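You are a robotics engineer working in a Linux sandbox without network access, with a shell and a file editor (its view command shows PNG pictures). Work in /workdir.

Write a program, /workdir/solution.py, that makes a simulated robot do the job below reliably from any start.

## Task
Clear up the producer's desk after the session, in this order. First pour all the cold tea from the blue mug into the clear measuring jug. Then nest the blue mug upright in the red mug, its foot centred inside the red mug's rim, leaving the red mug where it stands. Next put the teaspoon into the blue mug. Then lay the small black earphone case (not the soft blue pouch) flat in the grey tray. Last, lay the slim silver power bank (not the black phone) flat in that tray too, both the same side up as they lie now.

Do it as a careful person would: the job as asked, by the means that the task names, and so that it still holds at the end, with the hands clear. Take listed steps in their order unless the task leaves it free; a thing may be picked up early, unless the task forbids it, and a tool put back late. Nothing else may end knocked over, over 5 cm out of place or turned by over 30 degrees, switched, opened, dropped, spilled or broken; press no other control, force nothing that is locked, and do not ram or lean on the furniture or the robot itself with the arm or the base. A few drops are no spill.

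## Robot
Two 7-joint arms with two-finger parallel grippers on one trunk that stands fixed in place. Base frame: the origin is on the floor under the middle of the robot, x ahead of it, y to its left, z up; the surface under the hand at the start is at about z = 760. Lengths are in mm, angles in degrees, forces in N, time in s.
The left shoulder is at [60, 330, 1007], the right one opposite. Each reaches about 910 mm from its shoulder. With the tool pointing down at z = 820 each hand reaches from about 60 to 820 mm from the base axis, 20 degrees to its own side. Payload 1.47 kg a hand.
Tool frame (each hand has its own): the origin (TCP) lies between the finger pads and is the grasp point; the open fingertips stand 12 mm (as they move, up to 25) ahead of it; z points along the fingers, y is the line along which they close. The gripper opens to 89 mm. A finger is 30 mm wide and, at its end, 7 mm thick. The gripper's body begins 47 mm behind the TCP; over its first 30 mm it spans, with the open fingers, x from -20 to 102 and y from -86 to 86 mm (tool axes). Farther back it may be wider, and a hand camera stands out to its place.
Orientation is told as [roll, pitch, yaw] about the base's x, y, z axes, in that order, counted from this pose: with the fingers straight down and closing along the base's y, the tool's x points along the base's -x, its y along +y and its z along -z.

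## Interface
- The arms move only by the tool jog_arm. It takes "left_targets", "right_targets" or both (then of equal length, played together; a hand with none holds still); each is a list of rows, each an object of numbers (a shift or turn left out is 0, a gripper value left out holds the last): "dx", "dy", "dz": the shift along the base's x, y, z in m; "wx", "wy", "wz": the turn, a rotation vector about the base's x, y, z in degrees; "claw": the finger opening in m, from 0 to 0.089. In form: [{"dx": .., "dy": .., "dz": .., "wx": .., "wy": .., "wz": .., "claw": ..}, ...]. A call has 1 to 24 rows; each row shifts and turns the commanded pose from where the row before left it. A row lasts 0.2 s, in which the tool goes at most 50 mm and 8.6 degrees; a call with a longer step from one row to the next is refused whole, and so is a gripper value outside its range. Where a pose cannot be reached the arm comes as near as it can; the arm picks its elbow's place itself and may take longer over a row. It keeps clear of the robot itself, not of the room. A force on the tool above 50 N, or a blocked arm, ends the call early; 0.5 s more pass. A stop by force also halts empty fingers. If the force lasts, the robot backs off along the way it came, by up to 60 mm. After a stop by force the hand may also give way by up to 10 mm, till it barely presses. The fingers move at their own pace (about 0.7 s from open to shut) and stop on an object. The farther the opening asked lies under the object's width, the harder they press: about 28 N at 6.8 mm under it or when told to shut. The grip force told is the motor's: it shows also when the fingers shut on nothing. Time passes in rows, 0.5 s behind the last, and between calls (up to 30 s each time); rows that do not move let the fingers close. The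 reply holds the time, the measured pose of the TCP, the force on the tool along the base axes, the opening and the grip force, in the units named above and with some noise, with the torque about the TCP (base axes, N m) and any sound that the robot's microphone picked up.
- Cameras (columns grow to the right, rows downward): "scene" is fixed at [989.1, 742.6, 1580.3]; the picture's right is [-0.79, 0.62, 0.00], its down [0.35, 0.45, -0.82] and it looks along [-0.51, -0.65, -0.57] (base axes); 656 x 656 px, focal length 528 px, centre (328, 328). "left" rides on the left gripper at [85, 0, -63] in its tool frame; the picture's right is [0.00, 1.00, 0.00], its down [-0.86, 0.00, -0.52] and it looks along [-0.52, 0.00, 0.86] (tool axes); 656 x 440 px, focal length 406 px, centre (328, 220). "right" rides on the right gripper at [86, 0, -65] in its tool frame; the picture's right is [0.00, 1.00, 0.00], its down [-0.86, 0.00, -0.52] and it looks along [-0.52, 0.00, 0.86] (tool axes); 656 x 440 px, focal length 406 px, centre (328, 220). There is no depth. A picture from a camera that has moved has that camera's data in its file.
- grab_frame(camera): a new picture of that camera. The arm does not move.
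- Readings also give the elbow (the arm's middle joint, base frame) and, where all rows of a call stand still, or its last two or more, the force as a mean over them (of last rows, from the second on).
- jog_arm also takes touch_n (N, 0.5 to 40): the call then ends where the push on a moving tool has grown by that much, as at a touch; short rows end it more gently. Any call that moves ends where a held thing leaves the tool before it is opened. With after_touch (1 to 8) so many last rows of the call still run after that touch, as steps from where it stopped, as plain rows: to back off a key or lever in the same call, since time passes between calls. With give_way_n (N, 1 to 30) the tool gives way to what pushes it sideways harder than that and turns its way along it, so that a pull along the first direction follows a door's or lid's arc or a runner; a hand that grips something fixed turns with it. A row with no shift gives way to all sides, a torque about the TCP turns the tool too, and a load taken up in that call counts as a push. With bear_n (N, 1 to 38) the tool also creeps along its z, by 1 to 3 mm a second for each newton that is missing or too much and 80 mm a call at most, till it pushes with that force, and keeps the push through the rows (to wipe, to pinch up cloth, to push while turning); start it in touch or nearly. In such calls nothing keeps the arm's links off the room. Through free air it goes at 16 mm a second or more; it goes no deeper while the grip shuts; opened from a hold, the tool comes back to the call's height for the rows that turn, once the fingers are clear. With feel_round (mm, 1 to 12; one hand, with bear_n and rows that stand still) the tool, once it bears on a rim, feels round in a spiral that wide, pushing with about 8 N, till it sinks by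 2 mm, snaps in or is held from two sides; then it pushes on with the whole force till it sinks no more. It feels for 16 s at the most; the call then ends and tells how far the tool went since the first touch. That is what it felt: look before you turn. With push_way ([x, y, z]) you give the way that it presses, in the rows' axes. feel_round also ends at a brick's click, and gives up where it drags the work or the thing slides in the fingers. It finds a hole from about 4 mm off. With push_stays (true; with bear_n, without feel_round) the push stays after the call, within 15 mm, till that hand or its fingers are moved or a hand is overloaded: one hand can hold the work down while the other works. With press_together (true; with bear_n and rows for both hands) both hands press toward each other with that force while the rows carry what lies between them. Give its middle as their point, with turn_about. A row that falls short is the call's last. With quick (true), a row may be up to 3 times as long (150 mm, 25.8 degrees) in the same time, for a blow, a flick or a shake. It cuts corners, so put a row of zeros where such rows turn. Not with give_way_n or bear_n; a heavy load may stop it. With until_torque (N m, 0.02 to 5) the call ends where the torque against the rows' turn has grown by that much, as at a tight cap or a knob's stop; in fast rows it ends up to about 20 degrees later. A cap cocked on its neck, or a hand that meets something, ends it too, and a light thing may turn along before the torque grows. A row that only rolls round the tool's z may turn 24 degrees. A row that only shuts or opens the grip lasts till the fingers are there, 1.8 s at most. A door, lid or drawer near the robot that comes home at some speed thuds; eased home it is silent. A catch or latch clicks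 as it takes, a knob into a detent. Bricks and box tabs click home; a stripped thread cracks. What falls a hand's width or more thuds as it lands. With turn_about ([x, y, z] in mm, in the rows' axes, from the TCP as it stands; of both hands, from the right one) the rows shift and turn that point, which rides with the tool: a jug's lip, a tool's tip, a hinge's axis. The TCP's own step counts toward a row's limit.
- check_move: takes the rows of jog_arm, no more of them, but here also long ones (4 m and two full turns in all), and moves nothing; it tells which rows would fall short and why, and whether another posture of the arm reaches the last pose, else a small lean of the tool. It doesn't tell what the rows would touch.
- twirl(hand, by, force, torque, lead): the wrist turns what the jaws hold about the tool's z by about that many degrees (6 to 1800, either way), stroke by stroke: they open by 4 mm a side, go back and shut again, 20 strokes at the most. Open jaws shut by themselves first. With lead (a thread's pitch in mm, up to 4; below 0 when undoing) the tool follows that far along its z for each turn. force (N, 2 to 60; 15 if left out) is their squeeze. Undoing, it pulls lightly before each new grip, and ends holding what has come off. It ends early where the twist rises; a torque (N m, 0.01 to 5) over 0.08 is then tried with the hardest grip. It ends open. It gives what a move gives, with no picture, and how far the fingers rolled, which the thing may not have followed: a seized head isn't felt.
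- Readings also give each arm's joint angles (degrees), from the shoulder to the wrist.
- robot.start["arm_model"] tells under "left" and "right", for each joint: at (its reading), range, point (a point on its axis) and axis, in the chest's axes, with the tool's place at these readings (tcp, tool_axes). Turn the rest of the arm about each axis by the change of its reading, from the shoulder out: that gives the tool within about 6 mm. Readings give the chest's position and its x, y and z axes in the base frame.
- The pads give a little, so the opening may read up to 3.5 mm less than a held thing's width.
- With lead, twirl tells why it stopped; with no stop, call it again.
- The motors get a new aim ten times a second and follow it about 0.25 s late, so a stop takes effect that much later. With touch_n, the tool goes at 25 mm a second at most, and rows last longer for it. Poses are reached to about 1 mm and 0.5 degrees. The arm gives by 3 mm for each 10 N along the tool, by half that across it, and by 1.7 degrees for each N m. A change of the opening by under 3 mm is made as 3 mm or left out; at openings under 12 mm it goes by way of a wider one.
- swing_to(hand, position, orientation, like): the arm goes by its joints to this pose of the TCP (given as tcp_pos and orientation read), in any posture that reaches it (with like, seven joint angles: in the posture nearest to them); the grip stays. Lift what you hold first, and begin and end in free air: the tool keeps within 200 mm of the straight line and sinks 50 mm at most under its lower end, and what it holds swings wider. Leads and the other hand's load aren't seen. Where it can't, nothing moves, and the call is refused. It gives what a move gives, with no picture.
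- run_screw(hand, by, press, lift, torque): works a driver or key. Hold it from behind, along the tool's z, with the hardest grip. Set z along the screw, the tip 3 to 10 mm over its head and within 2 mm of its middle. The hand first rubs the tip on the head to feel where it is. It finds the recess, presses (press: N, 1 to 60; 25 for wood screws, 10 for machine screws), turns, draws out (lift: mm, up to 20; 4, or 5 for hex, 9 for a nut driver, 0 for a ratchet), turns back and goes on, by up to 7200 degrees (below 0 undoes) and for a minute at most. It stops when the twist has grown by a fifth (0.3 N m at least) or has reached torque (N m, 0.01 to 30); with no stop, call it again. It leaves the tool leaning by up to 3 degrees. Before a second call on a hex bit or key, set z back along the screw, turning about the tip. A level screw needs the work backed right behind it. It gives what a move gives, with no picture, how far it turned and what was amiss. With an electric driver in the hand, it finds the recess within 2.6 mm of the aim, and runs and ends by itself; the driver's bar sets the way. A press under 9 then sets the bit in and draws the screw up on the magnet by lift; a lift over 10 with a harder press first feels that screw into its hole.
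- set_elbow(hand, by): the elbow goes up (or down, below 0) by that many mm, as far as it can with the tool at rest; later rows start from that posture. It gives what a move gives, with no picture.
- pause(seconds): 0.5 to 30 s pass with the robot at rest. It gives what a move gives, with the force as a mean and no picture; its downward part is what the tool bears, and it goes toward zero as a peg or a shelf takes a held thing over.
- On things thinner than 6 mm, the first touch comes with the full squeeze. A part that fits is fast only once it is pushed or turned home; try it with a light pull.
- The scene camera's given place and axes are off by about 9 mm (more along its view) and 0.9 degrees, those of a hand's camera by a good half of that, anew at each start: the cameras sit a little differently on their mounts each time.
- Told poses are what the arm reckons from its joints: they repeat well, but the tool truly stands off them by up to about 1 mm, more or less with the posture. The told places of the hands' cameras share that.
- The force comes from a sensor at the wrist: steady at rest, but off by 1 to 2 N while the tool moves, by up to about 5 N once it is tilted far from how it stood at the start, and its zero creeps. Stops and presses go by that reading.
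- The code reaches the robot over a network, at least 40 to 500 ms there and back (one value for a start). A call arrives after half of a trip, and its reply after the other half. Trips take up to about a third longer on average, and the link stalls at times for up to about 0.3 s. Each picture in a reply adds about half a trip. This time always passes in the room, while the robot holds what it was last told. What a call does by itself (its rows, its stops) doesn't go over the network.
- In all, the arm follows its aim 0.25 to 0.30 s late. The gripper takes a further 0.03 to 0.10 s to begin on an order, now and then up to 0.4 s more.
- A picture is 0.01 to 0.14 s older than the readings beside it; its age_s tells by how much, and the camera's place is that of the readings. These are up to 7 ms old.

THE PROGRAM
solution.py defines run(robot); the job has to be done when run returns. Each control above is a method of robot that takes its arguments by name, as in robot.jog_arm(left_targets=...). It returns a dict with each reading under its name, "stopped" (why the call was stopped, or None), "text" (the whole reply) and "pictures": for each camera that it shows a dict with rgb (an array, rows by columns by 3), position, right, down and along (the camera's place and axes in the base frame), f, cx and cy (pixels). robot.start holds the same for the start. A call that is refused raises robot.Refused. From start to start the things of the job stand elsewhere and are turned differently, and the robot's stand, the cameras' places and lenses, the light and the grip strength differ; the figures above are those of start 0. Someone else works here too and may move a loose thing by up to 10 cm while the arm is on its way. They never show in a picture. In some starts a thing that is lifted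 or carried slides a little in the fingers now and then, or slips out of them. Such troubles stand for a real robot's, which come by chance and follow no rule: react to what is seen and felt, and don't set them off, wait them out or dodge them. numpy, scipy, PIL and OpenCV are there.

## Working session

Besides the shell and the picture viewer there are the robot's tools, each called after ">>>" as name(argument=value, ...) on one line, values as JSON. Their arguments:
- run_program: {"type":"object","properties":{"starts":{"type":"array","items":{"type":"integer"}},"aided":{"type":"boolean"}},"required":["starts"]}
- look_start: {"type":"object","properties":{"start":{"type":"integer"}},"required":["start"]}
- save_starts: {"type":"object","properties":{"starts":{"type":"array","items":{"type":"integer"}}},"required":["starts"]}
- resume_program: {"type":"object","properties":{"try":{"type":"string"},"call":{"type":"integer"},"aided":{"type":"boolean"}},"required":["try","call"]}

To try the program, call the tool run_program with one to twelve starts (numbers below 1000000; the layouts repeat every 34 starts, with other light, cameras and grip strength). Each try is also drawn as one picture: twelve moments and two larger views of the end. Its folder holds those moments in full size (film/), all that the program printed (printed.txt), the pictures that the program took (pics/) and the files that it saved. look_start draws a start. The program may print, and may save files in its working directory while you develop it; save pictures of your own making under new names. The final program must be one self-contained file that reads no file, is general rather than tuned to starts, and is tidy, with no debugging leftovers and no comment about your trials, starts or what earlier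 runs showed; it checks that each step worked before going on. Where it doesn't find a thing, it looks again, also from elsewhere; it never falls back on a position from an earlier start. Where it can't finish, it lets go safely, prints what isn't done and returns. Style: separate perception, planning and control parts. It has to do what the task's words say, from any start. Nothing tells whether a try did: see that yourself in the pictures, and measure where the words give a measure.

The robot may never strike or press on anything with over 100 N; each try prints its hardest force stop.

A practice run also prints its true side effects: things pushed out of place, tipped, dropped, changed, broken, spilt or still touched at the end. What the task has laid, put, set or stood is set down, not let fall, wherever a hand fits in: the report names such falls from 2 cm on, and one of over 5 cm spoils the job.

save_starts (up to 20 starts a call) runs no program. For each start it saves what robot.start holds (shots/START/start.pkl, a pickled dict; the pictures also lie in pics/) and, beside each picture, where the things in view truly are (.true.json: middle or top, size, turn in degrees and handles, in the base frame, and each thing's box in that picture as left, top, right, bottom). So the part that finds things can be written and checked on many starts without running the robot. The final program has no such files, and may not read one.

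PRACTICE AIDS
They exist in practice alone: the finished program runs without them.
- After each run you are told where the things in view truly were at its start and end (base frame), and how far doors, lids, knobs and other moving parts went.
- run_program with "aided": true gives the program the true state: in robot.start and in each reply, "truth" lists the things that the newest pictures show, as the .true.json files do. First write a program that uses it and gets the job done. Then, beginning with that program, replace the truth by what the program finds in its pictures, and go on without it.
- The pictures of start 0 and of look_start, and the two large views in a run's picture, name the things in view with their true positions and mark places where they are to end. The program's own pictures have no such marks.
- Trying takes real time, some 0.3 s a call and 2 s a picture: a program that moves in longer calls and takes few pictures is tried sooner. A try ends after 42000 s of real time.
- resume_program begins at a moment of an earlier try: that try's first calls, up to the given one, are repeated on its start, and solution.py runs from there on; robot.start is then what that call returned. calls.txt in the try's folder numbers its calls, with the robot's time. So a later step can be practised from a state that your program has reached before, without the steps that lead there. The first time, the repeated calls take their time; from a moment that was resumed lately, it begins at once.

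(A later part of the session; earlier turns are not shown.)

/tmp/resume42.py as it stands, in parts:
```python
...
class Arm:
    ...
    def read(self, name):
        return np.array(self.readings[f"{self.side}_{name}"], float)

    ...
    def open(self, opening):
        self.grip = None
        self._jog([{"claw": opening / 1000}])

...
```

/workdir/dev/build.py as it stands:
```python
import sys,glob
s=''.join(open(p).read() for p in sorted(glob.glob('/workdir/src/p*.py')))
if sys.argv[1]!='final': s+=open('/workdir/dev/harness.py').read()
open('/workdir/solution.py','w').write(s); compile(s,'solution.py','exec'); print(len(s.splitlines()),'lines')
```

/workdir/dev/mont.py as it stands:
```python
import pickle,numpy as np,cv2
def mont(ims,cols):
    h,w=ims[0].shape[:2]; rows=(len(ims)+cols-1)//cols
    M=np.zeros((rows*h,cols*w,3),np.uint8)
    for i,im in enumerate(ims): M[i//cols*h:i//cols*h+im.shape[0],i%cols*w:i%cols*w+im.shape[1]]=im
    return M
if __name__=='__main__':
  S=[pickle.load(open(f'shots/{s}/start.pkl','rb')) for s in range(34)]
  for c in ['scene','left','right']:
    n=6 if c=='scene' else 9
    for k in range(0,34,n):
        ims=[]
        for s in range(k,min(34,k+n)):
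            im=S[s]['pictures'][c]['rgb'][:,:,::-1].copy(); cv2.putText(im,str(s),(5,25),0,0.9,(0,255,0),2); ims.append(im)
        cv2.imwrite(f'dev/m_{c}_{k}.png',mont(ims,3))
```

```bash
cd /workdir && cat > solution.py <<'E'
def run(robot):
    r = robot.start
    print({k: v for k, v in r.items() if k.startswith("right_") or k in ("stopped", "time_s")})
    print([t for t in r.get("truth") or [] if t["name"] == "mug"][:1])
E
export OMP_NUM_THREADS=1; python dev/slides.py 020 021 022 023 029 | cut -c1-170 | tail -32
```

```text
020_start28 199 e case stow/approach d [-1. -0. -4.] tilt 0 1 foot 840.0 835.0 hand [ -41. -463.   -0.] gap 66.0 
020_start28 237 r bank stow/approach d [ 0.  0. -4.] tilt 2 8 foot 900.0 814.0 hand [-137.   24.  -76.] gap 50.0 
020_start31 67 mug pour/approach d [-2. -0. -4.] tilt 0 1 foot 790.0 930.0 hand [  0.   0. 144.] gap 78.4 
020_start31 83 mug move_mug/pour d [ 3. -0. -1.] tilt 116 59 foot 953.0 952.0 hand [-3. 42. 26.] gap 77.1 
020_start31 89 mug nest/approach d [-2. -1. -5.] tilt 1 3 foot 931.0 924.0 hand [-115.   69.    0.] gap 77.1 
020_start31 93 mug move_mug/nest d [-1. -1. -7.] tilt 3 4 foot 924.0 862.0 hand [  0.   1. -54.] gap 77.1 
020_start31 155 aspoon stow_spoon/lower d [-3. -2.  2.] tilt 70 62 foot 868.0 856.0 hand [  0.  -0. -16.] gap 8.0 
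020_start31 177 e case stow/take d [-0.  1. -5.] tilt 0 1 foot 794.0 834.0 hand [ 0.  0. 45.] gap 65.9 
020_start31 185 e case stow d [ 0. -0. -4.] tilt 0 1 foot 868.0 803.0 hand [ -0.   0. -60.] gap 65.9 
020_start32 157 aspoon stow_spoon/take d [ -0.   4. -26.] tilt 1 18 foot 760.0 756.0 hand [ 0.  1. 26.] gap 0.0 LEFT
020_start32 183 aspoon stow_spoon/approach d [  26.   -1. -109.] tilt 18 175 foot 782.0 756.0 hand [23. 36. 87.] gap 0.0 LEFT
020_start32 258 e case stow/approach d [-0.  0. -5.] tilt 0 0 foot 839.0 834.0 hand [  57. -252.   -0.] gap 66.0 
020_start32 259 e case stow/approach d [ -0.   0. -13.] tilt 0 1 foot 834.0 820.0 hand [  57. -252.    0.] gap 66.0 
020_start32 293 e case stow/take d [ 0.  0. -4.] tilt 0 1 foot 794.0 836.0 hand [ 1. -0. 46.] gap 66.0 
020_start32 337 r bank stow/lower d [  3.   1. -13.] tilt 1 0 foot 808.0 764.0 hand [  1.  -1. -32.] gap 38.0 LEFT
022_start33 185 aspoon stow_spoon/lower d [-5. -1.  3.] tilt 70 60 foot 868.0 856.0 hand [ -0.   0. -19.] gap 8.0 
022_start34 250 r bank stow/approach d [ -2.  -1. -82.] tilt 0 0 foot 790.0 760.0 hand [ 0. -0. 52.] gap 38.0 LEFT
022_start35 92 mug move_mug/take d [ -0.  -5. -30.] tilt 0 0 foot 760.0 760.0 hand [ 0.  1. 30.] gap 79.2 
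022_start35 213 aspoon stow_spoon/approach d [-38.   4. -71.] tilt 0 18 foot 786.0 756.0 hand [139.  11.  53.] gap 0.0 LEFT
022_start35 243 aspoon stow_spoon/approach d [ 3. -1. -2.] tilt 22 99 foot 901.0 952.0 hand [ 88.   2. 110.] gap 2.3 
022_start37 302 aspoon stow_spoon/approach d [ -10.   10. -111.] tilt 0 13 foot 786.0 757.0 hand [37. -9. 89.] gap 0.0 LEFT
022_start38 252 e case stow/approach d [-1.  1. -5.] tilt 0 0 foot 838.0 868.0 hand [  40. -151.   35.] gap 65.9 
023_start35 150 mug nest/seat d [ 0.  1. -6.] tilt 1 2 foot 850.0 851.0 hand [-0. -1.  8.] gap 77.2 
023_start35 312 aspoon stow_spoon/lower d [-3. -1.  2.] tilt 70 63 foot 867.0 855.0 hand [ -1.  -0. -17.] gap 7.6 
023_start35 338 e case stow/approach d [ 0. -0. -6.] tilt 0 1 foot 839.0 866.0 hand [  24. -172.   34.] gap 66.0 
023_start39 98 mug pour/approach d [ -2.  -6. -89.] tilt 0 0 foot 790.0 760.0 hand [ 0.  0. 59.] gap 66.0 LEFT
023_start39 259 e case stow/approach d [ 0.  1. -6.] tilt 0 1 foot 838.0 892.0 hand [  18. -157.   61.] gap 66.0 
023_start41 89 mug move_mug/take d [ -4.   5. -32.] tilt 0 0 foot 760.0 760.0 hand [ 0. -1. 31.] gap 79.6 
023_start41 128 mug pour/approach d [  5.   7. -93.] tilt 0 0 foot 790.0 760.0 hand [ 0. -0. 62.] gap 66.0 LEFT
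023_start41 194 mug nest/approach d [-1.  1. -4.] tilt 1 1 foot 938.0 931.0 hand [-75. 226.  -3.] gap 76.8 
023_start41 248 aspoon stow_spoon d [3. 1. 4.] tilt 0 48 foot 786.0 904.0 hand [147.  24. 174.] gap 7.7 
023_start41 281 e case stow/approach d [ 1.  1. -4.] tilt 0 2 foot 839.0 833.0 hand [  51. -191.   -1.] gap 66.0 
```

>>> resume_program(try="028_start119", call=121, aided=true)

```text
start 119: the program ran to its end; ended at 197 s after 0 calls; force stops 0; side effects: tea mug is still touched; picture: runs/030_start119/film.png
truly, at the start (base frame, mm): mug middle [511.0, -215.0, 807.0], turned 73.0 degrees; measuring jug middle [730.0, -377.0, 832.0], turned -8.0 degrees; mug middle [739.0, -29.0, 807.0], turned -148.0 degrees; teaspoon middle [488.0, -61.0, 767.0], turned -19.0 degrees; earphone case middle [369.0, 621.0, 809.0], turned 4.0 degrees; drive tray top [480.0, 130.0, 763.0], turned -90.0 degrees; slim power bank middle [764.0, 134.0, 766.0], turned -8.0 degrees
truly, at the end (base frame, mm): mug middle [517.0, -223.0, 898.0], turned 65.0 degrees; measuring jug middle [730.0, -377.0, 832.0], turned -8.0 degrees; mug middle [739.0, -29.0, 807.0], turned -148.0 degrees; teaspoon middle [488.0, -61.0, 767.0], turned -19.0 degrees; earphone case middle [369.0, 621.0, 809.0], turned 4.0 degrees; drive tray top [480.0, 130.0, 763.0], turned -90.0 degrees; slim power bank middle [764.0, 134.0, 766.0], turned -8.0 degrees; headphone amplifier singer level knob middle [832.0, -410.0, 810.0], turned to -0.0 degrees (shut 0.0, open 270.0); keyboard tray middle [527.0, -3.0, 631.0], slid to 0.0 (shut 0.0, open 170.0); microphone preamp gain knob middle [851.0, -421.0, 875.0], turned to -0.0 degrees (shut 0.0, open 270.0); headphone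 amplifier drums level knob middle [819.0, -461.0, 810.0], turned to -0.0 degrees (shut 0.0, open 270.0); desk headphones lead plug middle [470.0, -607.0, 767.0], turned 180.0 degrees; headphone amplifier guest level knob middle [805.0, -511.0, 810.0], turned to -0.0 degrees (shut 0.0, open 270.0); drive tray middle [480.0, 130.0, 772.0], turned -90.0 degrees; mobile phone middle [475.0, 319.0, 764.0], turned -93.0 degrees; right light bar middle [912.0, -392.0, 1091.0], turned -90.0 degrees
truly, parts that move: microphone preamp gain knob turns from 0 (shut) to 270 (open) degrees: -0 at the start, -0 to -0 on the way, -0 at the end; headphone amplifier drums level knob turns from 0 (shut) to 270 (open) degrees: -0 at the start, -0 to -0 on the way, -0 at the end; headphone amplifier singer level knob turns from 0 (shut) to 270 (open) degrees: -0 at the start, -0 to -0 on the way, -0 at the end; headphone amplifier guest level knob turns from 0 (shut) to 270 (open) degrees: -0 at the start, -0 to -0 on the way, -0 at the end; microphone preamp phantom power switch turns from -7 (shut) to 7 (open) degrees: -7 at the start, -7 to -7 on the way, -7 at the end; keyboard tray slides from 0 (shut) to 170 (open) mm: 0 at the start, 0 to 0 on the way, 0 at the end
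{'stopped': None, 'time_s': 196.8, 'right_tcp_pos': [512.3, -248.7, 915.0], 'right_orientation': [-0.1, 40.0, -74.5], 'right_contact_force': [-1.0, -1.0, -3.1], 'right_torque': [0.01, -0.14, -0.12], 'right_finger_gap': 78.8, 'right_finger_force': 28.1, 'right_joint angles': [13.7, 13.2, -22.1, 114.8, 42.0, 77.1, -133.0], 'right_elbow': [175.8, -322.1, 1281.1]}
[{'name': 'mug', 'centre': [517.0, -223.0, 898.0], 'size': [116.0, 78.0, 95.0], 'yaw': 65.0, 'tilt': 0, 'foot_top_z': [850.0, 946.0], 'handles': [[540.0, -175.0, 906.0]]}]
```

>>> resume_program(try="028_start119", call=122, aided=true)

```text
start 119: the program ran to its end; ended at 199 s after 0 calls; force stops 0; side effects: tea mug tipped; spilled 79 ml or g; something was spilt; picture: runs/031_start119/film.png
truly, at the start (base frame, mm): mug middle [511.0, -215.0, 807.0], turned 73.0 degrees; measuring jug middle [730.0, -377.0, 832.0], turned -8.0 degrees; mug middle [739.0, -29.0, 807.0], turned -148.0 degrees; teaspoon middle [488.0, -61.0, 767.0], turned -19.0 degrees; earphone case middle [369.0, 621.0, 809.0], turned 4.0 degrees; drive tray top [480.0, 130.0, 763.0], turned -90.0 degrees; slim power bank middle [764.0, 134.0, 766.0], turned -8.0 degrees
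truly, at the end (base frame, mm): mug middle [614.0, -333.0, 791.0], turned 33.0 degrees; measuring jug middle [730.0, -377.0, 832.0], turned -8.0 degrees; mug middle [739.0, -29.0, 807.0], turned -148.0 degrees; teaspoon middle [488.0, -61.0, 767.0], turned -19.0 degrees; earphone case middle [369.0, 621.0, 809.0], turned 4.0 degrees; drive tray top [480.0, 130.0, 763.0], turned -90.0 degrees; slim power bank middle [764.0, 134.0, 766.0], turned -8.0 degrees; headphone amplifier singer level knob middle [832.0, -410.0, 810.0], turned to -0.0 degrees (shut 0.0, open 270.0); headphone amplifier drums level knob middle [819.0, -461.0, 810.0], turned to -0.0 degrees (shut 0.0, open 270.0); headphone amplifier guest level knob middle [805.0, -511.0, 810.0], turned to -0.0 degrees (shut 0.0, open 270.0); desk headphones lead plug middle [470.0, -607.0, 767.0], turned 180.0 degrees; right light bar middle [912.0, -392.0, 1091.0], turned -90.0 degrees; mobile phone middle [475.0, 319.0, 764.0], turned -93.0 degrees
truly, parts that move: headphone amplifier singer level knob turns from 0 (shut) to 270 (open) degrees: -0 at the start, -0 to -0 on the way, -0 at the end; headphone amplifier drums level knob turns from 0 (shut) to 270 (open) degrees: -0 at the start, -0 to -0 on the way, -0 at the end; headphone amplifier guest level knob turns from 0 (shut) to 270 (open) degrees: -0 at the start, -0 to -0 on the way, -0 at the end
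{'stopped': 'stopped in row 7 (right hand): the held thing left the tool; the commanded pose is now the measured one', 'time_s': 198.6, 'right_tcp_pos': [528.1, -293.7, 997.6], 'right_orientation': [0.2, 40.0, -87.9], 'right_contact_force': [-1.5, -0.7, 1.3], 'right_torque': [-0.05, -0.16, -0.14], 'right_finger_gap': 66.0, 'right_finger_force': 0.0, 'right_joint angles': [10.6, 5.2, -25.0, 111.8, 41.0, 80.1, -120.0], 'right_elbow': [136.8, -338.1, 1295.1]}
[{'name': 'mug', 'centre': [612.0, -334.0, 792.0], 'size': [116.0, 78.0, 95.0], 'yaw': 33.0, 'tilt': 89, 'foot_top_z': [732.0, 852.0], 'handles': [[658.0, -314.0, 770.0]]}]
```

```bash
cd /workdir && python dev/build.py final && cmp solution.py dev/final_027.py && echo restored; python dev/lg.py c 029_start119 88 108 | cut -c1-150
```

```text
1881 lines
restored
88 pau r 0 152.3 [509.9, -240.9, 825.0] J [10, 24, -16, 114, 44, 72, -144] el 1253 F [-2.29, -1.36, 1.35] g 78.8 
89 jog r 4 153.8 [510.0, -240.6, 855.2] J [10, 21, -17, 114, 42, 74, -141] el 1263 F [-1.6, -0.8, -3.3] g 78.8 
90 pau r 0 154.9 [510.0, -240.5, 854.9] J [10, 21, -17, 114, 42, 74, -141] el 1262 F [-1.48, -0.75, -3.16] g 78.8 
93 jog r 5 157.0 [510.0, -240.9, 903.6] J [10, 16, -17, 112, 39, 79, -137] el 1274 F [-1.6, -0.9, -2.9] g 78.8 
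94 jog r 17 161.1 [571.1, -419.6, 998.3] J [1, 3, -26, 116, 47, 63, -104] el 1297 F [-0.9, -1.5, -3.1] g 78.8 
95 jog r 11 163.9 [590.0, -474.0, 1099.7] J [-1, 0, -27, 106, 41, 63, -82] el 1300 F [-0.4, -1.5, -2.5] g 78.8 
96 pau r 0 165.0 [590.0, -474.0, 1099.8] J [-1, -1, -27, 106, 41, 63, -82] el 1300 F [-0.4, -1.47, -2.48] g 78.8 
99 jog r 14 169.1 [708.0, -433.5, 1001.3] J [4, 22, -26, 95, 56, 54, -86] el 1261 F [-0.6, -1.2, -2.7] g 78.5 
100 jog r 3 170.3 [707.8, -433.4, 990.2] J [4, 23, -26, 96, 56, 53, -88] el 1259 F [-0.8, -1.2, -2.6] g 78.5 
101 pau r 0 171.4 [707.8, -433.5, 990.5] J [4, 23, -26, 96, 56, 53, -88] el 1259 F [-0.68, -1.24, -2.59] g 78.5 
104 jog r 13 175.2 [706.0, -442.4, 996.0] J [21, 20, -35, 101, 24, 36, -72] el 1268 F [0.7, -0.8, -3.1] g 78.5 
105 jog r 23 180.6 [706.8, -428.4, 978.3] J [55, 39, -67, 107, -14, 26, -42] el 1222 F [1.2, 0.3, -4.4] g 78.5 
106 jog r 23 185.8 [709.3, -395.0, 1009.7] J [68, 71, -82, 103, -28, 34, -32] el 1095 F [2.4, 0.3, -4.0] g 78.5 
107 pau r 0 189.4 [709.2, -395.2, 1009.4] J [68, 71, -82, 103, -28, 34, -32] el 1095 F [2.4, 0.5, -3.98] g 78.5 
108 jog r 15 193.0 [706.8, -436.4, 1031.9] J [48, 26, -61, 102, -4, 34, -54] el 1258 F [0.9, 0.1, -3.3] g 78.5 
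```

```bash
cd /workdir && cat > dev/ends.py <<'E'
import numpy as np,glob,cv2,sys
sys.path.insert(0,'dev')
from mont import mont
ims=[]
for d in sorted(glob.glob(f'runs/{sys.argv[1]}_*')):
    if 'Not done' in open(d+'/printed.txt').read(): continue
    F=sorted(glob.glob(d+'/pics/*.png'),key=lambda f:int(f.split('/')[-1].split('_')[0]))
    for f in F[-2:]:
        im=(255*(cv2.imread(f)/255.)**.7).astype(np.uint8); im=cv2.resize(im,None,fx=.45,fy=.45,interpolation=cv2.INTER_AREA); cv2.putText(im,d[-3:],(3,14),0,.5,(0,255,0),1); ims.append(im)
cv2.imwrite('dev/v.png',mont(ims,4))
E
python dev/ends.py 028; python - <<'E'
import numpy as np
D={112:((652,-150,9),(620,-141,139)),113:((574,-102,-156),(609,-98,-11)),114:((607,-100,-156),(618,-109,-108)),115:((652,-279,-141),(653,-256,139)),116:((679,85,-16),(660,72,-98)),117:((462,-288,104),(483,-299,24)),118:((712,-6,-11),(701,13,65)),120:((807,80,-25),(789,70,-96)),121:((694,-331,-38),(694,-310,35)),122:((660,-268,170),(696,-271,1))}
ax=lambda m:np.array(m[:2])-19*np.array([np.cos(np.radians(m[2])),np.sin(np.radians(m[2]))])
print({s:round(float(np.linalg.norm(ax(b)-ax(r))),1) for s,(b,r) in D.items()})
E
grep -c check_move runs/028_start1{18,20}/calls.txt; grep -n -A3 -B1 check_move runs/028_start120/calls.txt | awk '{print $1,$4}' | sed 's/^[0-9]*[-:]//' | grep check | tr '\n' ' '
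```

```text
{112: 1.2, 113: 1.0, 114: 1.4, 115: 1.5, 116: 2.0, 117: 1.0, 118: 1.9, 120: 1.5, 121: 1.7, 122: 1.7}
runs/028_start118/calls.txt:14
runs/028_start120/calls.txt:19
79 check_move 97 check_move 104 check_move 111 check_move 120 check_move 121 check_move 122 check_move 126 check_move 143 check_move 163 check_move 168 check_move 214 check_move 233 check_move 253 check_move 266 check_move 271 check_move 285 check_move 301 check_move 306 check_move 
```

View /workdir/dev/v.png

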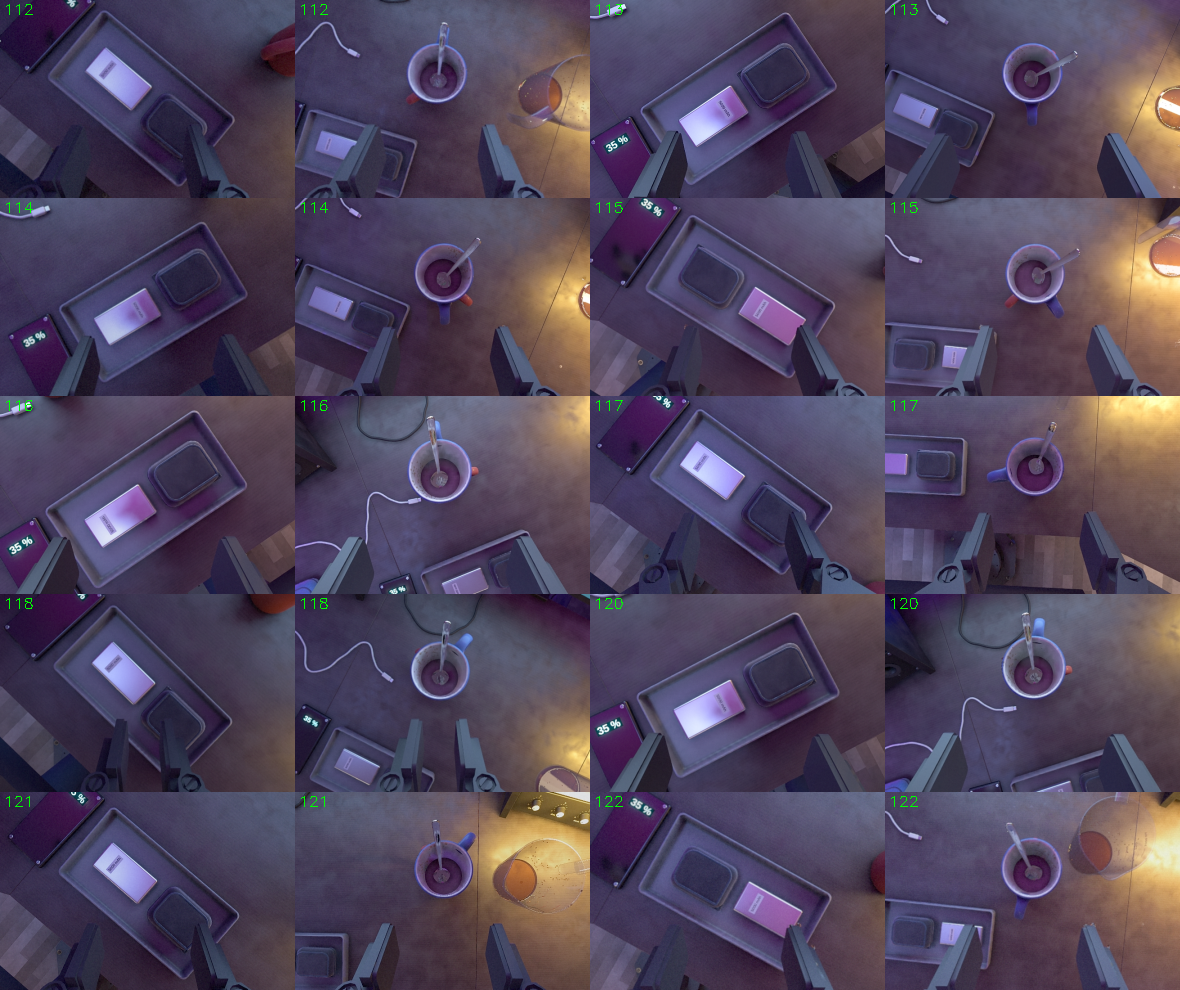

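>>> run_program(starts=[123,124,125,126,127,128,129,130,131,132,133], aided=false)

```text
start 123: the program ran to its end; ended at 398 s after 262 calls; force stops 0; side effects: none; picture: runs/032_start123/film.png
truly, at the start (base frame, mm): mug middle [385.0, -412.0, 807.0], turned -136.0 degrees; measuring jug middle [653.0, -546.0, 832.0], turned 70.0 degrees; mug middle [663.0, -354.0, 807.0], turned -52.0 degrees; teaspoon middle [446.0, -301.0, 767.0], turned 168.0 degrees; earphone case middle [312.0, 354.0, 809.0], turned 163.0 degrees; drive tray top [430.0, -70.0, 763.0], turned -90.0 degrees; slim power bank middle [625.0, -93.0, 766.0], turned 131.0 degrees; drive tray middle [430.0, -70.0, 772.0], turned -90.0 degrees; mobile phone middle [425.0, 119.0, 764.0], turned -93.0 degrees
truly, at the end (base frame, mm): mug middle [663.0, -354.0, 899.0], turned -52.0 degrees; measuring jug middle [653.0, -546.0, 832.0], turned 70.0 degrees; mug middle [663.0, -354.0, 807.0], turned -52.0 degrees; teaspoon middle [671.0, -337.0, 921.0], turned -171.0 degrees; earphone case middle [431.0, -9.0, 779.0], turned 180.0 degrees; drive tray top [430.0, -70.0, 763.0], turned -90.0 degrees; slim power bank middle [431.0, -116.0, 770.0], turned 180.0 degrees; soft pouch middle [437.0, 426.0, 809.0]; padded laptop sleeve middle [415.0, 397.0, 777.0], turned -89.0 degrees; right light bar middle [862.0, -592.0, 1091.0], turned -90.0 degrees; small wireless keyboard middle [776.0, 442.0, 951.0], turned -75.0 degrees
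truly, parts that move: left light bar power key slides from 0 (shut) to 3 (open) mm: -0 at the start, -0 to -0 on the way, -0 at the end; right light bar power key slides from 0 (shut) to 3 (open) mm: -0 at the start, -0 to -0 on the way, -0 at the end; microphone preamp gain knob turns from 0 (shut) to 270 (open) degrees: -0 at the start, -0 to -0 on the way, -0 at the end; microphone preamp low cut selector turns from 0 (shut) to 120 (open) degrees: -0 at the start, -0 to -0 on the way, -0 at the end; headphone amplifier singer level knob turns from 0 (shut) to 270 (open) degrees: -0 at the start, -0 to -0 on the way, -0 at the end; microphone preamp pad switch turns from -7 (shut) to 7 (open) degrees: -7 at the start, -7 to -7 on the way, -7 at the end; headphone amplifier guest level knob turns from 0 (shut) to 270 (open) degrees: -0 at the start, -0 to -0 on the way, -0 at the end; headphone amplifier drums level knob turns from 0 (shut) to 270 (open) degrees: -0 at the start, -0 to -0 on the way, -0 at the end
The desk is cleared.

start 124: the program ran to its end; ended at 1312 s after 755 calls; force stops 0; side effects: tea mug tipped; spilled 79 ml or g; something was spilt; picture: runs/032_start124/film.png
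truly, at the start (base frame, mm): mug middle [415.0, -453.0, 807.0], turned 100.0 degrees; measuring jug middle [635.0, -391.0, 832.0], turned 89.0 degrees; mug middle [685.0, -115.0, 807.0], turned -132.0 degrees; teaspoon middle [528.0, -310.0, 767.0], turned 77.0 degrees; earphone case middle [351.0, 393.0, 809.0], turned -27.0 degrees; drive tray top [480.0, -20.0, 763.0], turned -90.0 degrees; slim power bank middle [609.0, -4.0, 766.0], turned 88.0 degrees; drive tray middle [480.0, -20.0, 772.0], turned -90.0 degrees; mobile phone middle [475.0, 169.0, 764.0], turned -93.0 degrees
truly, at the end (base frame, mm): mug middle [358.0, -428.0, 790.0], turned 54.0 degrees; measuring jug middle [635.0, -391.0, 832.0], turned 89.0 degrees; mug middle [685.0, -115.0, 807.0], turned -132.0 degrees; teaspoon middle [528.0, -310.0, 767.0], turned 77.0 degrees; earphone case middle [351.0, 393.0, 809.0], turned -27.0 degrees; drive tray top [480.0, -20.0, 763.0], turned -90.0 degrees; slim power bank middle [609.0, -4.0, 766.0], turned 88.0 degrees; soft pouch middle [487.0, 476.0, 809.0]; padded laptop sleeve middle [465.0, 447.0, 777.0], turned -89.0 degrees
truly, parts that move: headphone amplifier singer level knob turns from 0 (shut) to 270 (open) degrees: -0 at the start, -0 to -0 on the way, -0 at the end; microphone preamp gain knob turns from 0 (shut) to 270 (open) degrees: -0 at the start, -0 to -0 on the way, -0 at the end; microphone preamp low cut selector turns from 0 (shut) to 120 (open) degrees: -0 at the start, -0 to -0 on the way, -0 at the end; microphone preamp pad switch turns from -7 (shut) to 7 (open) degrees: -7 at the start, -7 to -7 on the way, -7 at the end; headphone amplifier drums level knob turns from 0 (shut) to 270 (open) degrees: -0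 at the start, -0 to -0 on the way, -0 at the end; headphone amplifier guest level knob turns from 0 (shut) to 270 (open) degrees: -0 at the start, -0 to -0 on the way, -0 at the end; right light bar power key slides from 0 (shut) to 3 (open) mm: -0 at the start, -0 to -0 on the way, -0 at the end; power panel mains switch turns from -7 (shut) to 7 (open) degrees: 7 at the start, 7 to 7 on the way, 7 at the end
Setback: the blue mug left the fingers
Setback: the blue mug is not to be seen
Setback: the blue mug is not to be seen
Setback: the blue mug is not to be seen
Setback: the blue mug is not to be seen
Setback: the blue mug is not to be seen
Not done: pouring the tea and nesting the mugs; putting the teaspoon into the blue mug; laying the earphone case in the tray; laying the power bank in the tray; seeing that all still holds

start 125: the program ran to its end; ended at 442 s after 282 calls; force stops 0; side effects: none; picture: runs/032_start125/film.png
truly, at the start (base frame, mm): mug middle [457.0, -327.0, 807.0], turned 86.0 degrees; measuring jug middle [616.0, -307.0, 832.0], turned 21.0 degrees; mug middle [599.0, -140.0, 807.0], turned -146.0 degrees; teaspoon middle [357.0, -346.0, 767.0], turned -73.0 degrees; earphone case middle [506.0, 353.0, 809.0], turned 62.0 degrees; drive tray top [430.0, -20.0, 763.0], turned -90.0 degrees; slim power bank middle [562.0, -4.0, 766.0], turned -140.0 degrees
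truly, at the end (base frame, mm): mug middle [596.0, -135.0, 899.0], turned -165.0 degrees; measuring jug middle [616.0, -307.0, 832.0], turned 21.0 degrees; mug middle [599.0, -140.0, 807.0], turned -146.0 degrees; teaspoon middle [632.0, -127.0, 921.0], turned -170.0 degrees; earphone case middle [432.0, -80.0, 779.0], turned 0.0 degrees; drive tray top [430.0, -20.0, 763.0], turned -90.0 degrees; slim power bank middle [431.0, 23.0, 770.0], turned 180.0 degrees; soft pouch middle [437.0, 476.0, 809.0]; right light bar middle [862.0, -542.0, 1091.0], turned -90.0 degrees; padded laptop sleeve middle [415.0, 447.0, 777.0], turned -89.0 degrees
truly, parts that move: microphone preamp gain knob turns from 0 (shut) to 270 (open) degrees: -0 at the start, -0 to -0 on the way, -0 at the end; microphone preamp low cut selector turns from 0 (shut) to 120 (open) degrees: -0 at the start, -0 to -0 on the way, -0 at the end; headphone amplifier singer level knob turns from 0 (shut) to 270 (open) degrees: -0 at the start, -0 to -0 on the way, -0 at the end; microphone preamp pad switch turns from -7 (shut) to 7 (open) degrees: -7 at the start, -7 to -7 on the way, -7 at the end; headphone amplifier drums level knob turns from 0 (shut) to 270 (open) degrees: -0 at the start, -0 to -0 on the way, -0 at the end; right light bar power key slides from 0 (shut) to 3 (open) mm: -0 at the start, -0 to -0 on the way, -0 at the end; headphone amplifier guest level knob turns from 0 (shut) to 270 (open) degrees: -0 at the start, -0 to -0 on the way, -0 at the end
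The desk is cleared.

start 126: the program ran to its end; ended at 560 s after 304 calls; force stops 0; side effects: none; picture: runs/032_start126/film.png
truly, at the start (base frame, mm): mug middle [455.0, -275.0, 807.0], turned -72.0 degrees; measuring jug middle [747.0, -387.0, 832.0], turned -98.0 degrees; mug middle [750.0, -106.0, 807.0], turned 97.0 degrees; teaspoon middle [402.0, -161.0, 767.0], turned 4.0 degrees; earphone case middle [350.0, 445.0, 809.0], turned -149.0 degrees; drive tray top [480.0, 30.0, 763.0], turned -90.0 degrees; slim power bank middle [642.0, -21.0, 766.0], turned 88.0 degrees
truly, at the end (base frame, mm): mug middle [741.0, -138.0, 899.0], turned -129.0 degrees; measuring jug middle [747.0, -387.0, 832.0], turned -98.0 degrees; mug middle [750.0, -106.0, 807.0], turned 97.0 degrees; teaspoon middle [770.0, -121.0, 921.0], turned -175.0 degrees; earphone case middle [482.0, -31.0, 779.0], turned -180.0 degrees; drive tray top [480.0, 30.0, 763.0], turned -90.0 degrees; slim power bank middle [480.0, 73.0, 770.0], turned -180.0 degrees; soft pouch middle [487.0, 526.0, 809.0]; right light bar middle [912.0, -492.0, 1091.0], turned -90.0 degrees; padded laptop sleeve middle [465.0, 497.0, 777.0], turned -89.0 degrees; mobile phone middle [475.0, 219.0, 764.0], turned -93.0 degrees
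truly, parts that move: microphone preamp gain knob turns from 0 (shut) to 270 (open) degrees: -0 at the start, -0 to -0 on the way, -0 at the end; headphone amplifier singer level knob turns from 0 (shut) to 270 (open) degrees: -0 at the start, -0 to -0 on the way, -0 at the end; headphone amplifier drums level knob turns from 0 (shut) to 270 (open) degrees: -0 at the start, -0 to -0 on the way, -0 at the end; microphone preamp low cut selector turns from 0 (shut) to 120 (open) degrees: -0 at the start, -0 to -0 on the way, -0 at the end; microphone preamp pad switch turns from -7 (shut) to 7 (open) degrees: -7 at the start, -7 to -7 on the way, -7 at the end; headphone amplifier guest level knob turns from 0 (shut) to 270 (open) degrees: -0 at the start, -0 to -0 on the way, -0 at the end; left light bar power key slides from 0 (shut) to 3 (open) mm: -0 at the start, -0 to -0 on the way, -0 at the end; keyboard tray slides from 0 (shut) to 170 (open) mm: 0 at the start, 0 to 0 on the way, 0 at the end
Setback: the right hand fell short
Setback: the right hand fell short
The desk is cleared.

start 127: the program ran to its end; ended at 437 s after 275 calls; force stops 0; side effects: none; picture: runs/032_start127/film.png
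truly, at the start (base frame, mm): mug middle [589.0, -342.0, 807.0], turned -116.0 degrees; measuring jug middle [744.0, -265.0, 832.0], turned 77.0 degrees; mug middle [786.0, -76.0, 807.0], turned -2.0 degrees; teaspoon middle [460.0, -70.0, 767.0], turned 96.0 degrees; earphone case middle [471.0, 434.0, 809.0], turned -173.0 degrees; drive tray top [580.0, 30.0, 763.0], turned -90.0 degrees; slim power bank middle [761.0, 28.0, 766.0], turned -118.0 degrees
truly, at the end (base frame, mm): mug middle [751.0, -81.0, 899.0], turned -161.0 degrees; measuring jug middle [744.0, -265.0, 832.0], turned 77.0 degrees; mug middle [786.0, -76.0, 807.0], turned -2.0 degrees; teaspoon middle [785.0, -67.0, 921.0], turned -154.0 degrees; earphone case middle [580.0, 80.0, 779.0], turned 0.0 degrees; drive tray top [580.0, 30.0, 763.0], turned -90.0 degrees; slim power bank middle [579.0, -27.0, 770.0], turned -180.0 degrees; soft pouch middle [587.0, 526.0, 809.0]
The desk is cleared.

start 128: the program ran to its end; ended at 470 s after 308 calls; force stops 0; side effects: none; picture: runs/032_start128/film.png
truly, at the start (base frame, mm): mug middle [450.0, -168.0, 807.0], turned -90.0 degrees; measuring jug middle [450.0, -356.0, 832.0], turned -115.0 degrees; mug middle [568.0, -141.0, 807.0], turned 86.0 degrees; teaspoon middle [323.0, -81.0, 767.0], turned -88.0 degrees; earphone case middle [333.0, 511.0, 809.0], turned -108.0 degrees; drive tray top [430.0, 130.0, 763.0], turned -90.0 degrees; slim power bank middle [684.0, 37.0, 766.0], turned 144.0 degrees; drive tray middle [430.0, 130.0, 772.0], turned -90.0 degrees
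truly, at the end (base frame, mm): mug middle [557.0, -170.0, 903.0], turned -130.0 degrees; measuring jug middle [450.0, -356.0, 832.0], turned -115.0 degrees; mug middle [568.0, -142.0, 807.0], turned 87.0 degrees; teaspoon middle [577.0, -149.0, 913.0], turned -132.0 degrees; earphone case middle [431.0, 68.0, 779.0], turned -180.0 degrees; drive tray top [430.0, 130.0, 763.0], turned -90.0 degrees; slim power bank middle [430.0, 185.0, 770.0], turned 179.0 degrees; right light bar middle [862.0, -392.0, 1091.0], turned -90.0 degrees; microphone preamp low cut selector middle [786.0, -478.0, 875.0], turned to -0.0 degrees (shut 0.0, open 120.0); mobile phone middle [425.0, 319.0, 764.0], turned -93.0 degrees; microphone preamp pad switch middle [776.0, -533.0, 878.0], turned to -7.0 degrees (shut -7.0, open 7.0)
truly, parts that move: right light bar power key slides from 0 (shut) to 3 (open) mm: -0 at the start, -0 to -0 on the way, -0 at the end; microphone preamp gain knob turns from 0 (shut) to 270 (open) degrees: -0 at the start, -0 to -0 on the way, -0 at the end; microphone preamp low cut selector turns from 0 (shut) to 120 (open) degrees: -0 at the start, -0 to -0 on the way, -0 at the end; microphone preamp pad switch turns from -7 (shut) to 7 (open) degrees: -7 at the start, -7 to -7 on the way, -7 at the end; headphone amplifier singer level knob turns from 0 (shut) to 270 (open) degrees: -0 at the start, -0 to -0 on the way, -0 at the end; headphone amplifier drums level knob turns from 0 (shut) to 270 (open) degrees: -0 at the start, -0 to -0 on the way, -0 at the end; headphone amplifier guest level knob turns from 0 (shut) to 270 (open) degrees: -0 at the start, -0 to -0 on the way, -0 at the end
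Setback: the fingers met something above the power bank
The desk is cleared.

start 129: the program ran to its end; ended at 419 s after 264 calls; force stops 0; side effects: none; picture: runs/032_start129/film.png
truly, at the start (base frame, mm): mug middle [449.0, -374.0, 807.0], turned -79.0 degrees; measuring jug middle [614.0, -402.0, 832.0], turned -102.0 degrees; mug middle [681.0, -167.0, 807.0], turned -51.0 degrees; teaspoon middle [388.0, -173.0, 767.0], turned 126.0 degrees; earphone case middle [382.0, 464.0, 809.0], turned -86.0 degrees; drive tray top [430.0, 80.0, 763.0], turned -90.0 degrees; slim power bank middle [609.0, 67.0, 766.0], turned 127.0 degrees; drive tray middle [430.0, 80.0, 772.0], turned -90.0 degrees
truly, at the end (base frame, mm): mug middle [658.0, -167.0, 899.0], turned -129.0 degrees; measuring jug middle [614.0, -402.0, 832.0], turned -101.0 degrees; mug middle [681.0, -167.0, 807.0], turned -51.0 degrees; teaspoon middle [686.0, -145.0, 921.0], turned -153.0 degrees; earphone case middle [432.0, 21.0, 779.0], turned 179.0 degrees; drive tray top [430.0, 80.0, 763.0], turned -90.0 degrees; slim power bank middle [433.0, 136.0, 770.0], turned 0.0 degrees; right light bar middle [862.0, -442.0, 1091.0], turned -90.0 degrees; soft pouch middle [437.0, 576.0, 809.0]; mobile phone middle [425.0, 269.0, 764.0], turned -93.0 degrees; padded laptop sleeve middle [415.0, 547.0, 777.0], turned -89.0 degrees; microphone preamp low cut selector middle [786.0, -528.0, 875.0], turned to -0.0 degrees (shut 0.0, open 120.0)
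truly, parts that move: microphone preamp gain knob turns from 0 (shut) to 270 (open) degrees: -0 at the start, -0 to -0 on the way, -0 at the end; microphone preamp low cut selector turns from 0 (shut) to 120 (open) degrees: -0 at the start, -0 to -0 on the way, -0 at the end; microphone preamp pad switch turns from -7 (shut) to 7 (open) degrees: -7 at the start, -7 to -7 on the way, -7 at the end; headphone amplifier singer level knob turns from 0 (shut) to 270 (open) degrees: -0 at the start, -0 to -0 on the way, -0 at the end; headphone amplifier drums level knob turns from 0 (shut) to 270 (open) degrees: -0 at the start, -0 to -0 on the way, -0 at the end; headphone amplifier guest level knob turns from 0 (shut) to 270 (open) degrees: -0 at the start, -0 to -0 on the way, -0 at the end; right light bar power key slides from 0 (shut) to 3 (open) mm: -0 at the start, -0 to -0 on the way, -0 at the end
The desk is cleared.

start 130: the program ran to its end; ended at 509 s after 285 calls; force stops 0; side effects: none; picture: runs/032_start130/film.png
truly, at the start (base frame, mm): mug middle [427.0, -411.0, 807.0], turned -128.0 degrees; measuring jug middle [607.0, -320.0, 832.0], turned -91.0 degrees; mug middle [565.0, -78.0, 807.0], turned -167.0 degrees; teaspoon middle [439.0, -248.0, 767.0], turned -87.0 degrees; earphone case middle [470.0, 522.0, 809.0], turned -78.0 degrees; drive tray top [430.0, 130.0, 763.0], turned -90.0 degrees; slim power bank middle [702.0, 28.0, 766.0], turned -38.0 degrees
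truly, at the end (base frame, mm): mug middle [566.0, -82.0, 899.0], turned -154.0 degrees; measuring jug middle [607.0, -320.0, 832.0], turned -91.0 degrees; mug middle [565.0, -78.0, 807.0], turned -167.0 degrees; teaspoon middle [597.0, -66.0, 921.0], turned -144.0 degrees; earphone case middle [430.0, 67.0, 779.0], turned 180.0 degrees; drive tray top [430.0, 130.0, 763.0], turned -90.0 degrees; slim power bank middle [429.0, 174.0, 770.0], turned 180.0 degrees; microphone preamp gain knob middle [801.0, -421.0, 875.0], turned to -0.0 degrees (shut 0.0, open 270.0); microphone preamp low cut selector middle [786.0, -479.0, 875.0], turned to -0.0 degrees (shut 0.0, open 120.0); mobile phone middle [425.0, 319.0, 764.0], turned -93.0 degrees; microphone preamp pad switch middle [776.0, -533.0, 878.0], turned to -7.0 degrees (shut -7.0, open 7.0); soft pouch middle [437.0, 626.0, 809.0]
truly, parts that move: microphone preamp gain knob turns from 0 (shut) to 270 (open) degrees: -0 at the start, -0 to -0 on the way, -0 at the end; microphone preamp low cut selector turns from 0 (shut) to 120 (open) degrees: -0 at the start, -0 to -0 on the way, -0 at the end; microphone preamp pad switch turns from -7 (shut) to 7 (open) degrees: -7 at the start, -7 to -7 on the way, -7 at the end; headphone amplifier singer level knob turns from 0 (shut) to 270 (open) degrees: -0 at the start, -0 to -0 on the way, -0 at the end; headphone amplifier drums level knob turns from 0 (shut) to 270 (open) degrees: -0 at the start, -0 to -0 on the way, -0 at the end; headphone amplifier guest level knob turns from 0 (shut) to 270 (open) degrees: -0 at the start, -0 to -0 on the way, -0 at the end; right light bar power key slides from 0 (shut) to 3 (open) mm: -0 at the start, -0 to -0 on the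 way, -0 at the end; headphone amplifier power switch turns from -7 (shut) to 7 (open) degrees: -7 at the start, -7 to -7 on the way, -7 at the end
The desk is cleared.

start 131: the program ran to its end; ended at 405 s after 265 calls; force stops 0; side effects: none; picture: runs/032_start131/film.png
truly, at the start (base frame, mm): mug middle [447.0, -411.0, 807.0], turned -160.0 degrees; measuring jug middle [639.0, -568.0, 832.0], turned -136.0 degrees; mug middle [580.0, -118.0, 807.0], turned -90.0 degrees; teaspoon middle [333.0, -155.0, 767.0], turned 21.0 degrees; earphone case middle [324.0, 404.0, 809.0], turned -4.0 degrees; drive tray top [430.0, 30.0, 763.0], turned -90.0 degrees; slim power bank middle [691.0, -75.0, 766.0], turned 51.0 degrees
truly, at the end (base frame, mm): mug middle [562.0, -102.0, 898.0], turned -173.0 degrees; measuring jug middle [639.0, -568.0, 832.0], turned -136.0 degrees; mug middle [580.0, -118.0, 807.0], turned -90.0 degrees; teaspoon middle [595.0, -108.0, 921.0], turned 149.0 degrees; earphone case middle [430.0, -30.0, 779.0], turned 0.0 degrees; drive tray top [430.0, 30.0, 763.0], turned -90.0 degrees; slim power bank middle [430.0, 76.0, 770.0], turned 180.0 degrees; soft pouch middle [437.0, 526.0, 809.0]; padded laptop sleeve middle [415.0, 497.0, 777.0], turned -89.0 degrees; mobile phone middle [425.0, 219.0, 764.0], turned -93.0 degrees
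truly, parts that move: microphone preamp gain knob turns from 0 (shut) to 270 (open) degrees: -0 at the start, -0 to -0 on the way, -0 at the end; left light bar power key slides from 0 (shut) to 3 (open) mm: -0 at the start, -0 to -0 on the way, -0 at the end; microphone preamp low cut selector turns from 0 (shut) to 120 (open) degrees: -0 at the start, -0 to -0 on the way, -0 at the end; microphone preamp pad switch turns from -7 (shut) to 7 (open) degrees: -7 at the start, -7 to -7 on the way, -7 at the end; headphone amplifier singer level knob turns from 0 (shut) to 270 (open) degrees: -0 at the start, -0 to -0 on the way, -0 at the end; headphone amplifier drums level knob turns from 0 (shut) to 270 (open) degrees: -0 at the start, -0 to -0 on the way, -0 at the end; headphone amplifier guest level knob turns from 0 (shut) to 270 (open) degrees: -0 at the start, -0 to -0 on the way, -0 at the end; right light bar power key slides from 0 (shut) to 3 (open) mm: -0 at the start, -0 to -0 on the way, -0 at the end
The desk is cleared.

start 132: the program ran to its end; ended at 502 s after 288 calls; force stops 0; side effects: none; picture: runs/032_start132/film.png
truly, at the start (base frame, mm): mug middle [420.0, -336.0, 807.0], turned -44.0 degrees; measuring jug middle [629.0, -411.0, 832.0], turned 24.0 degrees; mug middle [573.0, -105.0, 807.0], turned -86.0 degrees; teaspoon middle [318.0, -37.0, 767.0], turned 86.0 degrees; earphone case middle [337.0, 446.0, 809.0], turned -7.0 degrees; drive tray top [430.0, 80.0, 763.0], turned -90.0 degrees; slim power bank middle [723.0, 67.0, 766.0], turned 82.0 degrees
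truly, at the end (base frame, mm): mug middle [571.0, -69.0, 899.0], turned 93.0 degrees; measuring jug middle [629.0, -411.0, 832.0], turned 24.0 degrees; mug middle [573.0, -105.0, 807.0], turned -86.0 degrees; teaspoon middle [591.0, -89.0, 921.0], turned 172.0 degrees; earphone case middle [430.0, 20.0, 779.0], turned -180.0 degrees; drive tray top [430.0, 80.0, 763.0], turned -90.0 degrees; slim power bank middle [429.0, 134.0, 770.0], turned 0.0 degrees; right light bar middle [862.0, -442.0, 1091.0], turned -90.0 degrees; soft pouch middle [437.0, 576.0, 809.0]; mobile phone middle [425.0, 269.0, 764.0], turned -93.0 degrees; microphone preamp low cut selector middle [786.0, -529.0, 875.0], turned to -0.0 degrees (shut 0.0, open 120.0); padded laptop sleeve middle [415.0, 547.0, 777.0], turned -89.0 degrees
truly, parts that move: microphone preamp gain knob turns from 0 (shut) to 270 (open) degrees: -0 at the start, -0 to -0 on the way, -0 at the end; microphone preamp low cut selector turns from 0 (shut) to 120 (open) degrees: -0 at the start, -0 to -0 on the way, -0 at the end; microphone preamp pad switch turns from -7 (shut) to 7 (open) degrees: -7 at the start, -7 to -7 on the way, -7 at the end; headphone amplifier singer level knob turns from 0 (shut) to 270 (open) degrees: -0 at the start, -0 to -0 on the way, -0 at the end; headphone amplifier drums level knob turns from 0 (shut) to 270 (open) degrees: -0 at the start, -0 to -0 on the way, -0 at the end; headphone amplifier guest level knob turns from 0 (shut) to 270 (open) degrees: -0 at the start, -0 to -0 on the way, -0 at the end; right light bar power key slides from 0 (shut) to 3 (open) mm: -0 at the start, -0 to -0 on the way, -0 at the end; left light bar power key slides from 0 (shut) to 3 (open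) mm: -0 at the start, -0 to -0 on the way, -0 at the end
Setback: the blue mug has slid in the fingers
The desk is cleared.

start 133: the program ran to its end; ended at 458 s after 318 calls; force stops 0; side effects: none; picture: runs/032_start133/film.png
truly, at the start (base frame, mm): mug middle [492.0, -313.0, 807.0], turned 104.0 degrees; measuring jug middle [692.0, -286.0, 832.0], turned 160.0 degrees; mug middle [741.0, -118.0, 807.0], turned -4.0 degrees; teaspoon middle [398.0, -290.0, 767.0], turned -90.0 degrees; earphone case middle [346.0, 461.0, 809.0], turned 159.0 degrees; drive tray top [480.0, -20.0, 763.0], turned -90.0 degrees; slim power bank middle [597.0, -90.0, 766.0], turned -19.0 degrees
truly, at the end (base frame, mm): mug middle [730.0, -100.0, 899.0], turned 68.0 degrees; measuring jug middle [692.0, -286.0, 832.0], turned 160.0 degrees; mug middle [741.0, -118.0, 807.0], turned -4.0 degrees; teaspoon middle [743.0, -114.0, 921.0], turned -172.0 degrees; earphone case middle [481.0, -84.0, 779.0], turned 0.0 degrees; drive tray top [480.0, -21.0, 763.0], turned -90.0 degrees; slim power bank middle [481.0, 23.0, 770.0], turned 0.0 degrees; soft pouch middle [487.0, 476.0, 809.0]; padded laptop sleeve middle [465.0, 447.0, 777.0], turned -89.0 degrees
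truly, parts that move: microphone preamp gain knob turns from 0 (shut) to 270 (open) degrees: -0 at the start, -0 to -0 on the way, -0 at the end; headphone amplifier singer level knob turns from 0 (shut) to 270 (open) degrees: -0 at the start, -0 to -0 on the way, -0 at the end; microphone preamp low cut selector turns from 0 (shut) to 120 (open) degrees: -0 at the start, -0 to -0 on the way, -0 at the end; microphone preamp pad switch turns from -7 (shut) to 7 (open) degrees: -7 at the start, -7 to -7 on the way, -7 at the end; headphone amplifier drums level knob turns from 0 (shut) to 270 (open) degrees: -0 at the start, -0 to -0 on the way, -0 at the end; headphone amplifier guest level knob turns from 0 (shut) to 270 (open) degrees: -0 at the start, -0 to -0 on the way, -0 at the end; left light bar power key slides from 0 (shut) to 3 (open) mm: -0 at the start, -0 to -0 on the way, -0 at the end
The desk is cleared.
```

```bash
cd /workdir && python - <<'E'
import numpy as np,glob,cv2,sys,json
sys.path.insert(0,'dev')
from mont import mont
def pics(s): return sorted((f for f in glob.glob(f'runs/032_start{s}/pics/*.png') if '/000_' not in f),key=lambda f:int(f.split('/')[-1].split('_')[0]))
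ims=[]
for s,sel in ((128,slice(24,None)),):
  print(len(pics(s)))
  for i,f in list(enumerate(pics(s)))[sel]:
    im=(255*(cv2.imread(f)/255.)**.7).astype(np.uint8); im=cv2.resize(im,None,fx=.4,fy=.4,interpolation=cv2.INTER_AREA); cv2.putText(im,f'{s} {i} {f.split("/")[-1][:-4]}',(3,14),0,.5,(0,255,0),1); ims.append(im)
cv2.imwrite('dev/v.png',mont(ims,5))
E
grep grab_frame runs/032_start128/calls.txt | awk '{printf "%d:%s ", NR-1, $1}'
```

```text
49
0:4 1:7 2:11 3:17 4:21 5:25 6:28 7:32 8:37 9:42 10:46 11:52 12:58 13:62 14:68 15:72 16:78 17:82 18:89 19:96 20:102 21:111 22:115 23:120 24:133 25:141 26:165 27:170 28:173 29:179 30:183 31:206 32:210 33:216 34:219 35:228 36:238 37:242 38:249 39:252 40:261 41:267 42:270 43:280 44:290 45:295 46:299 47:303 48:307 
```

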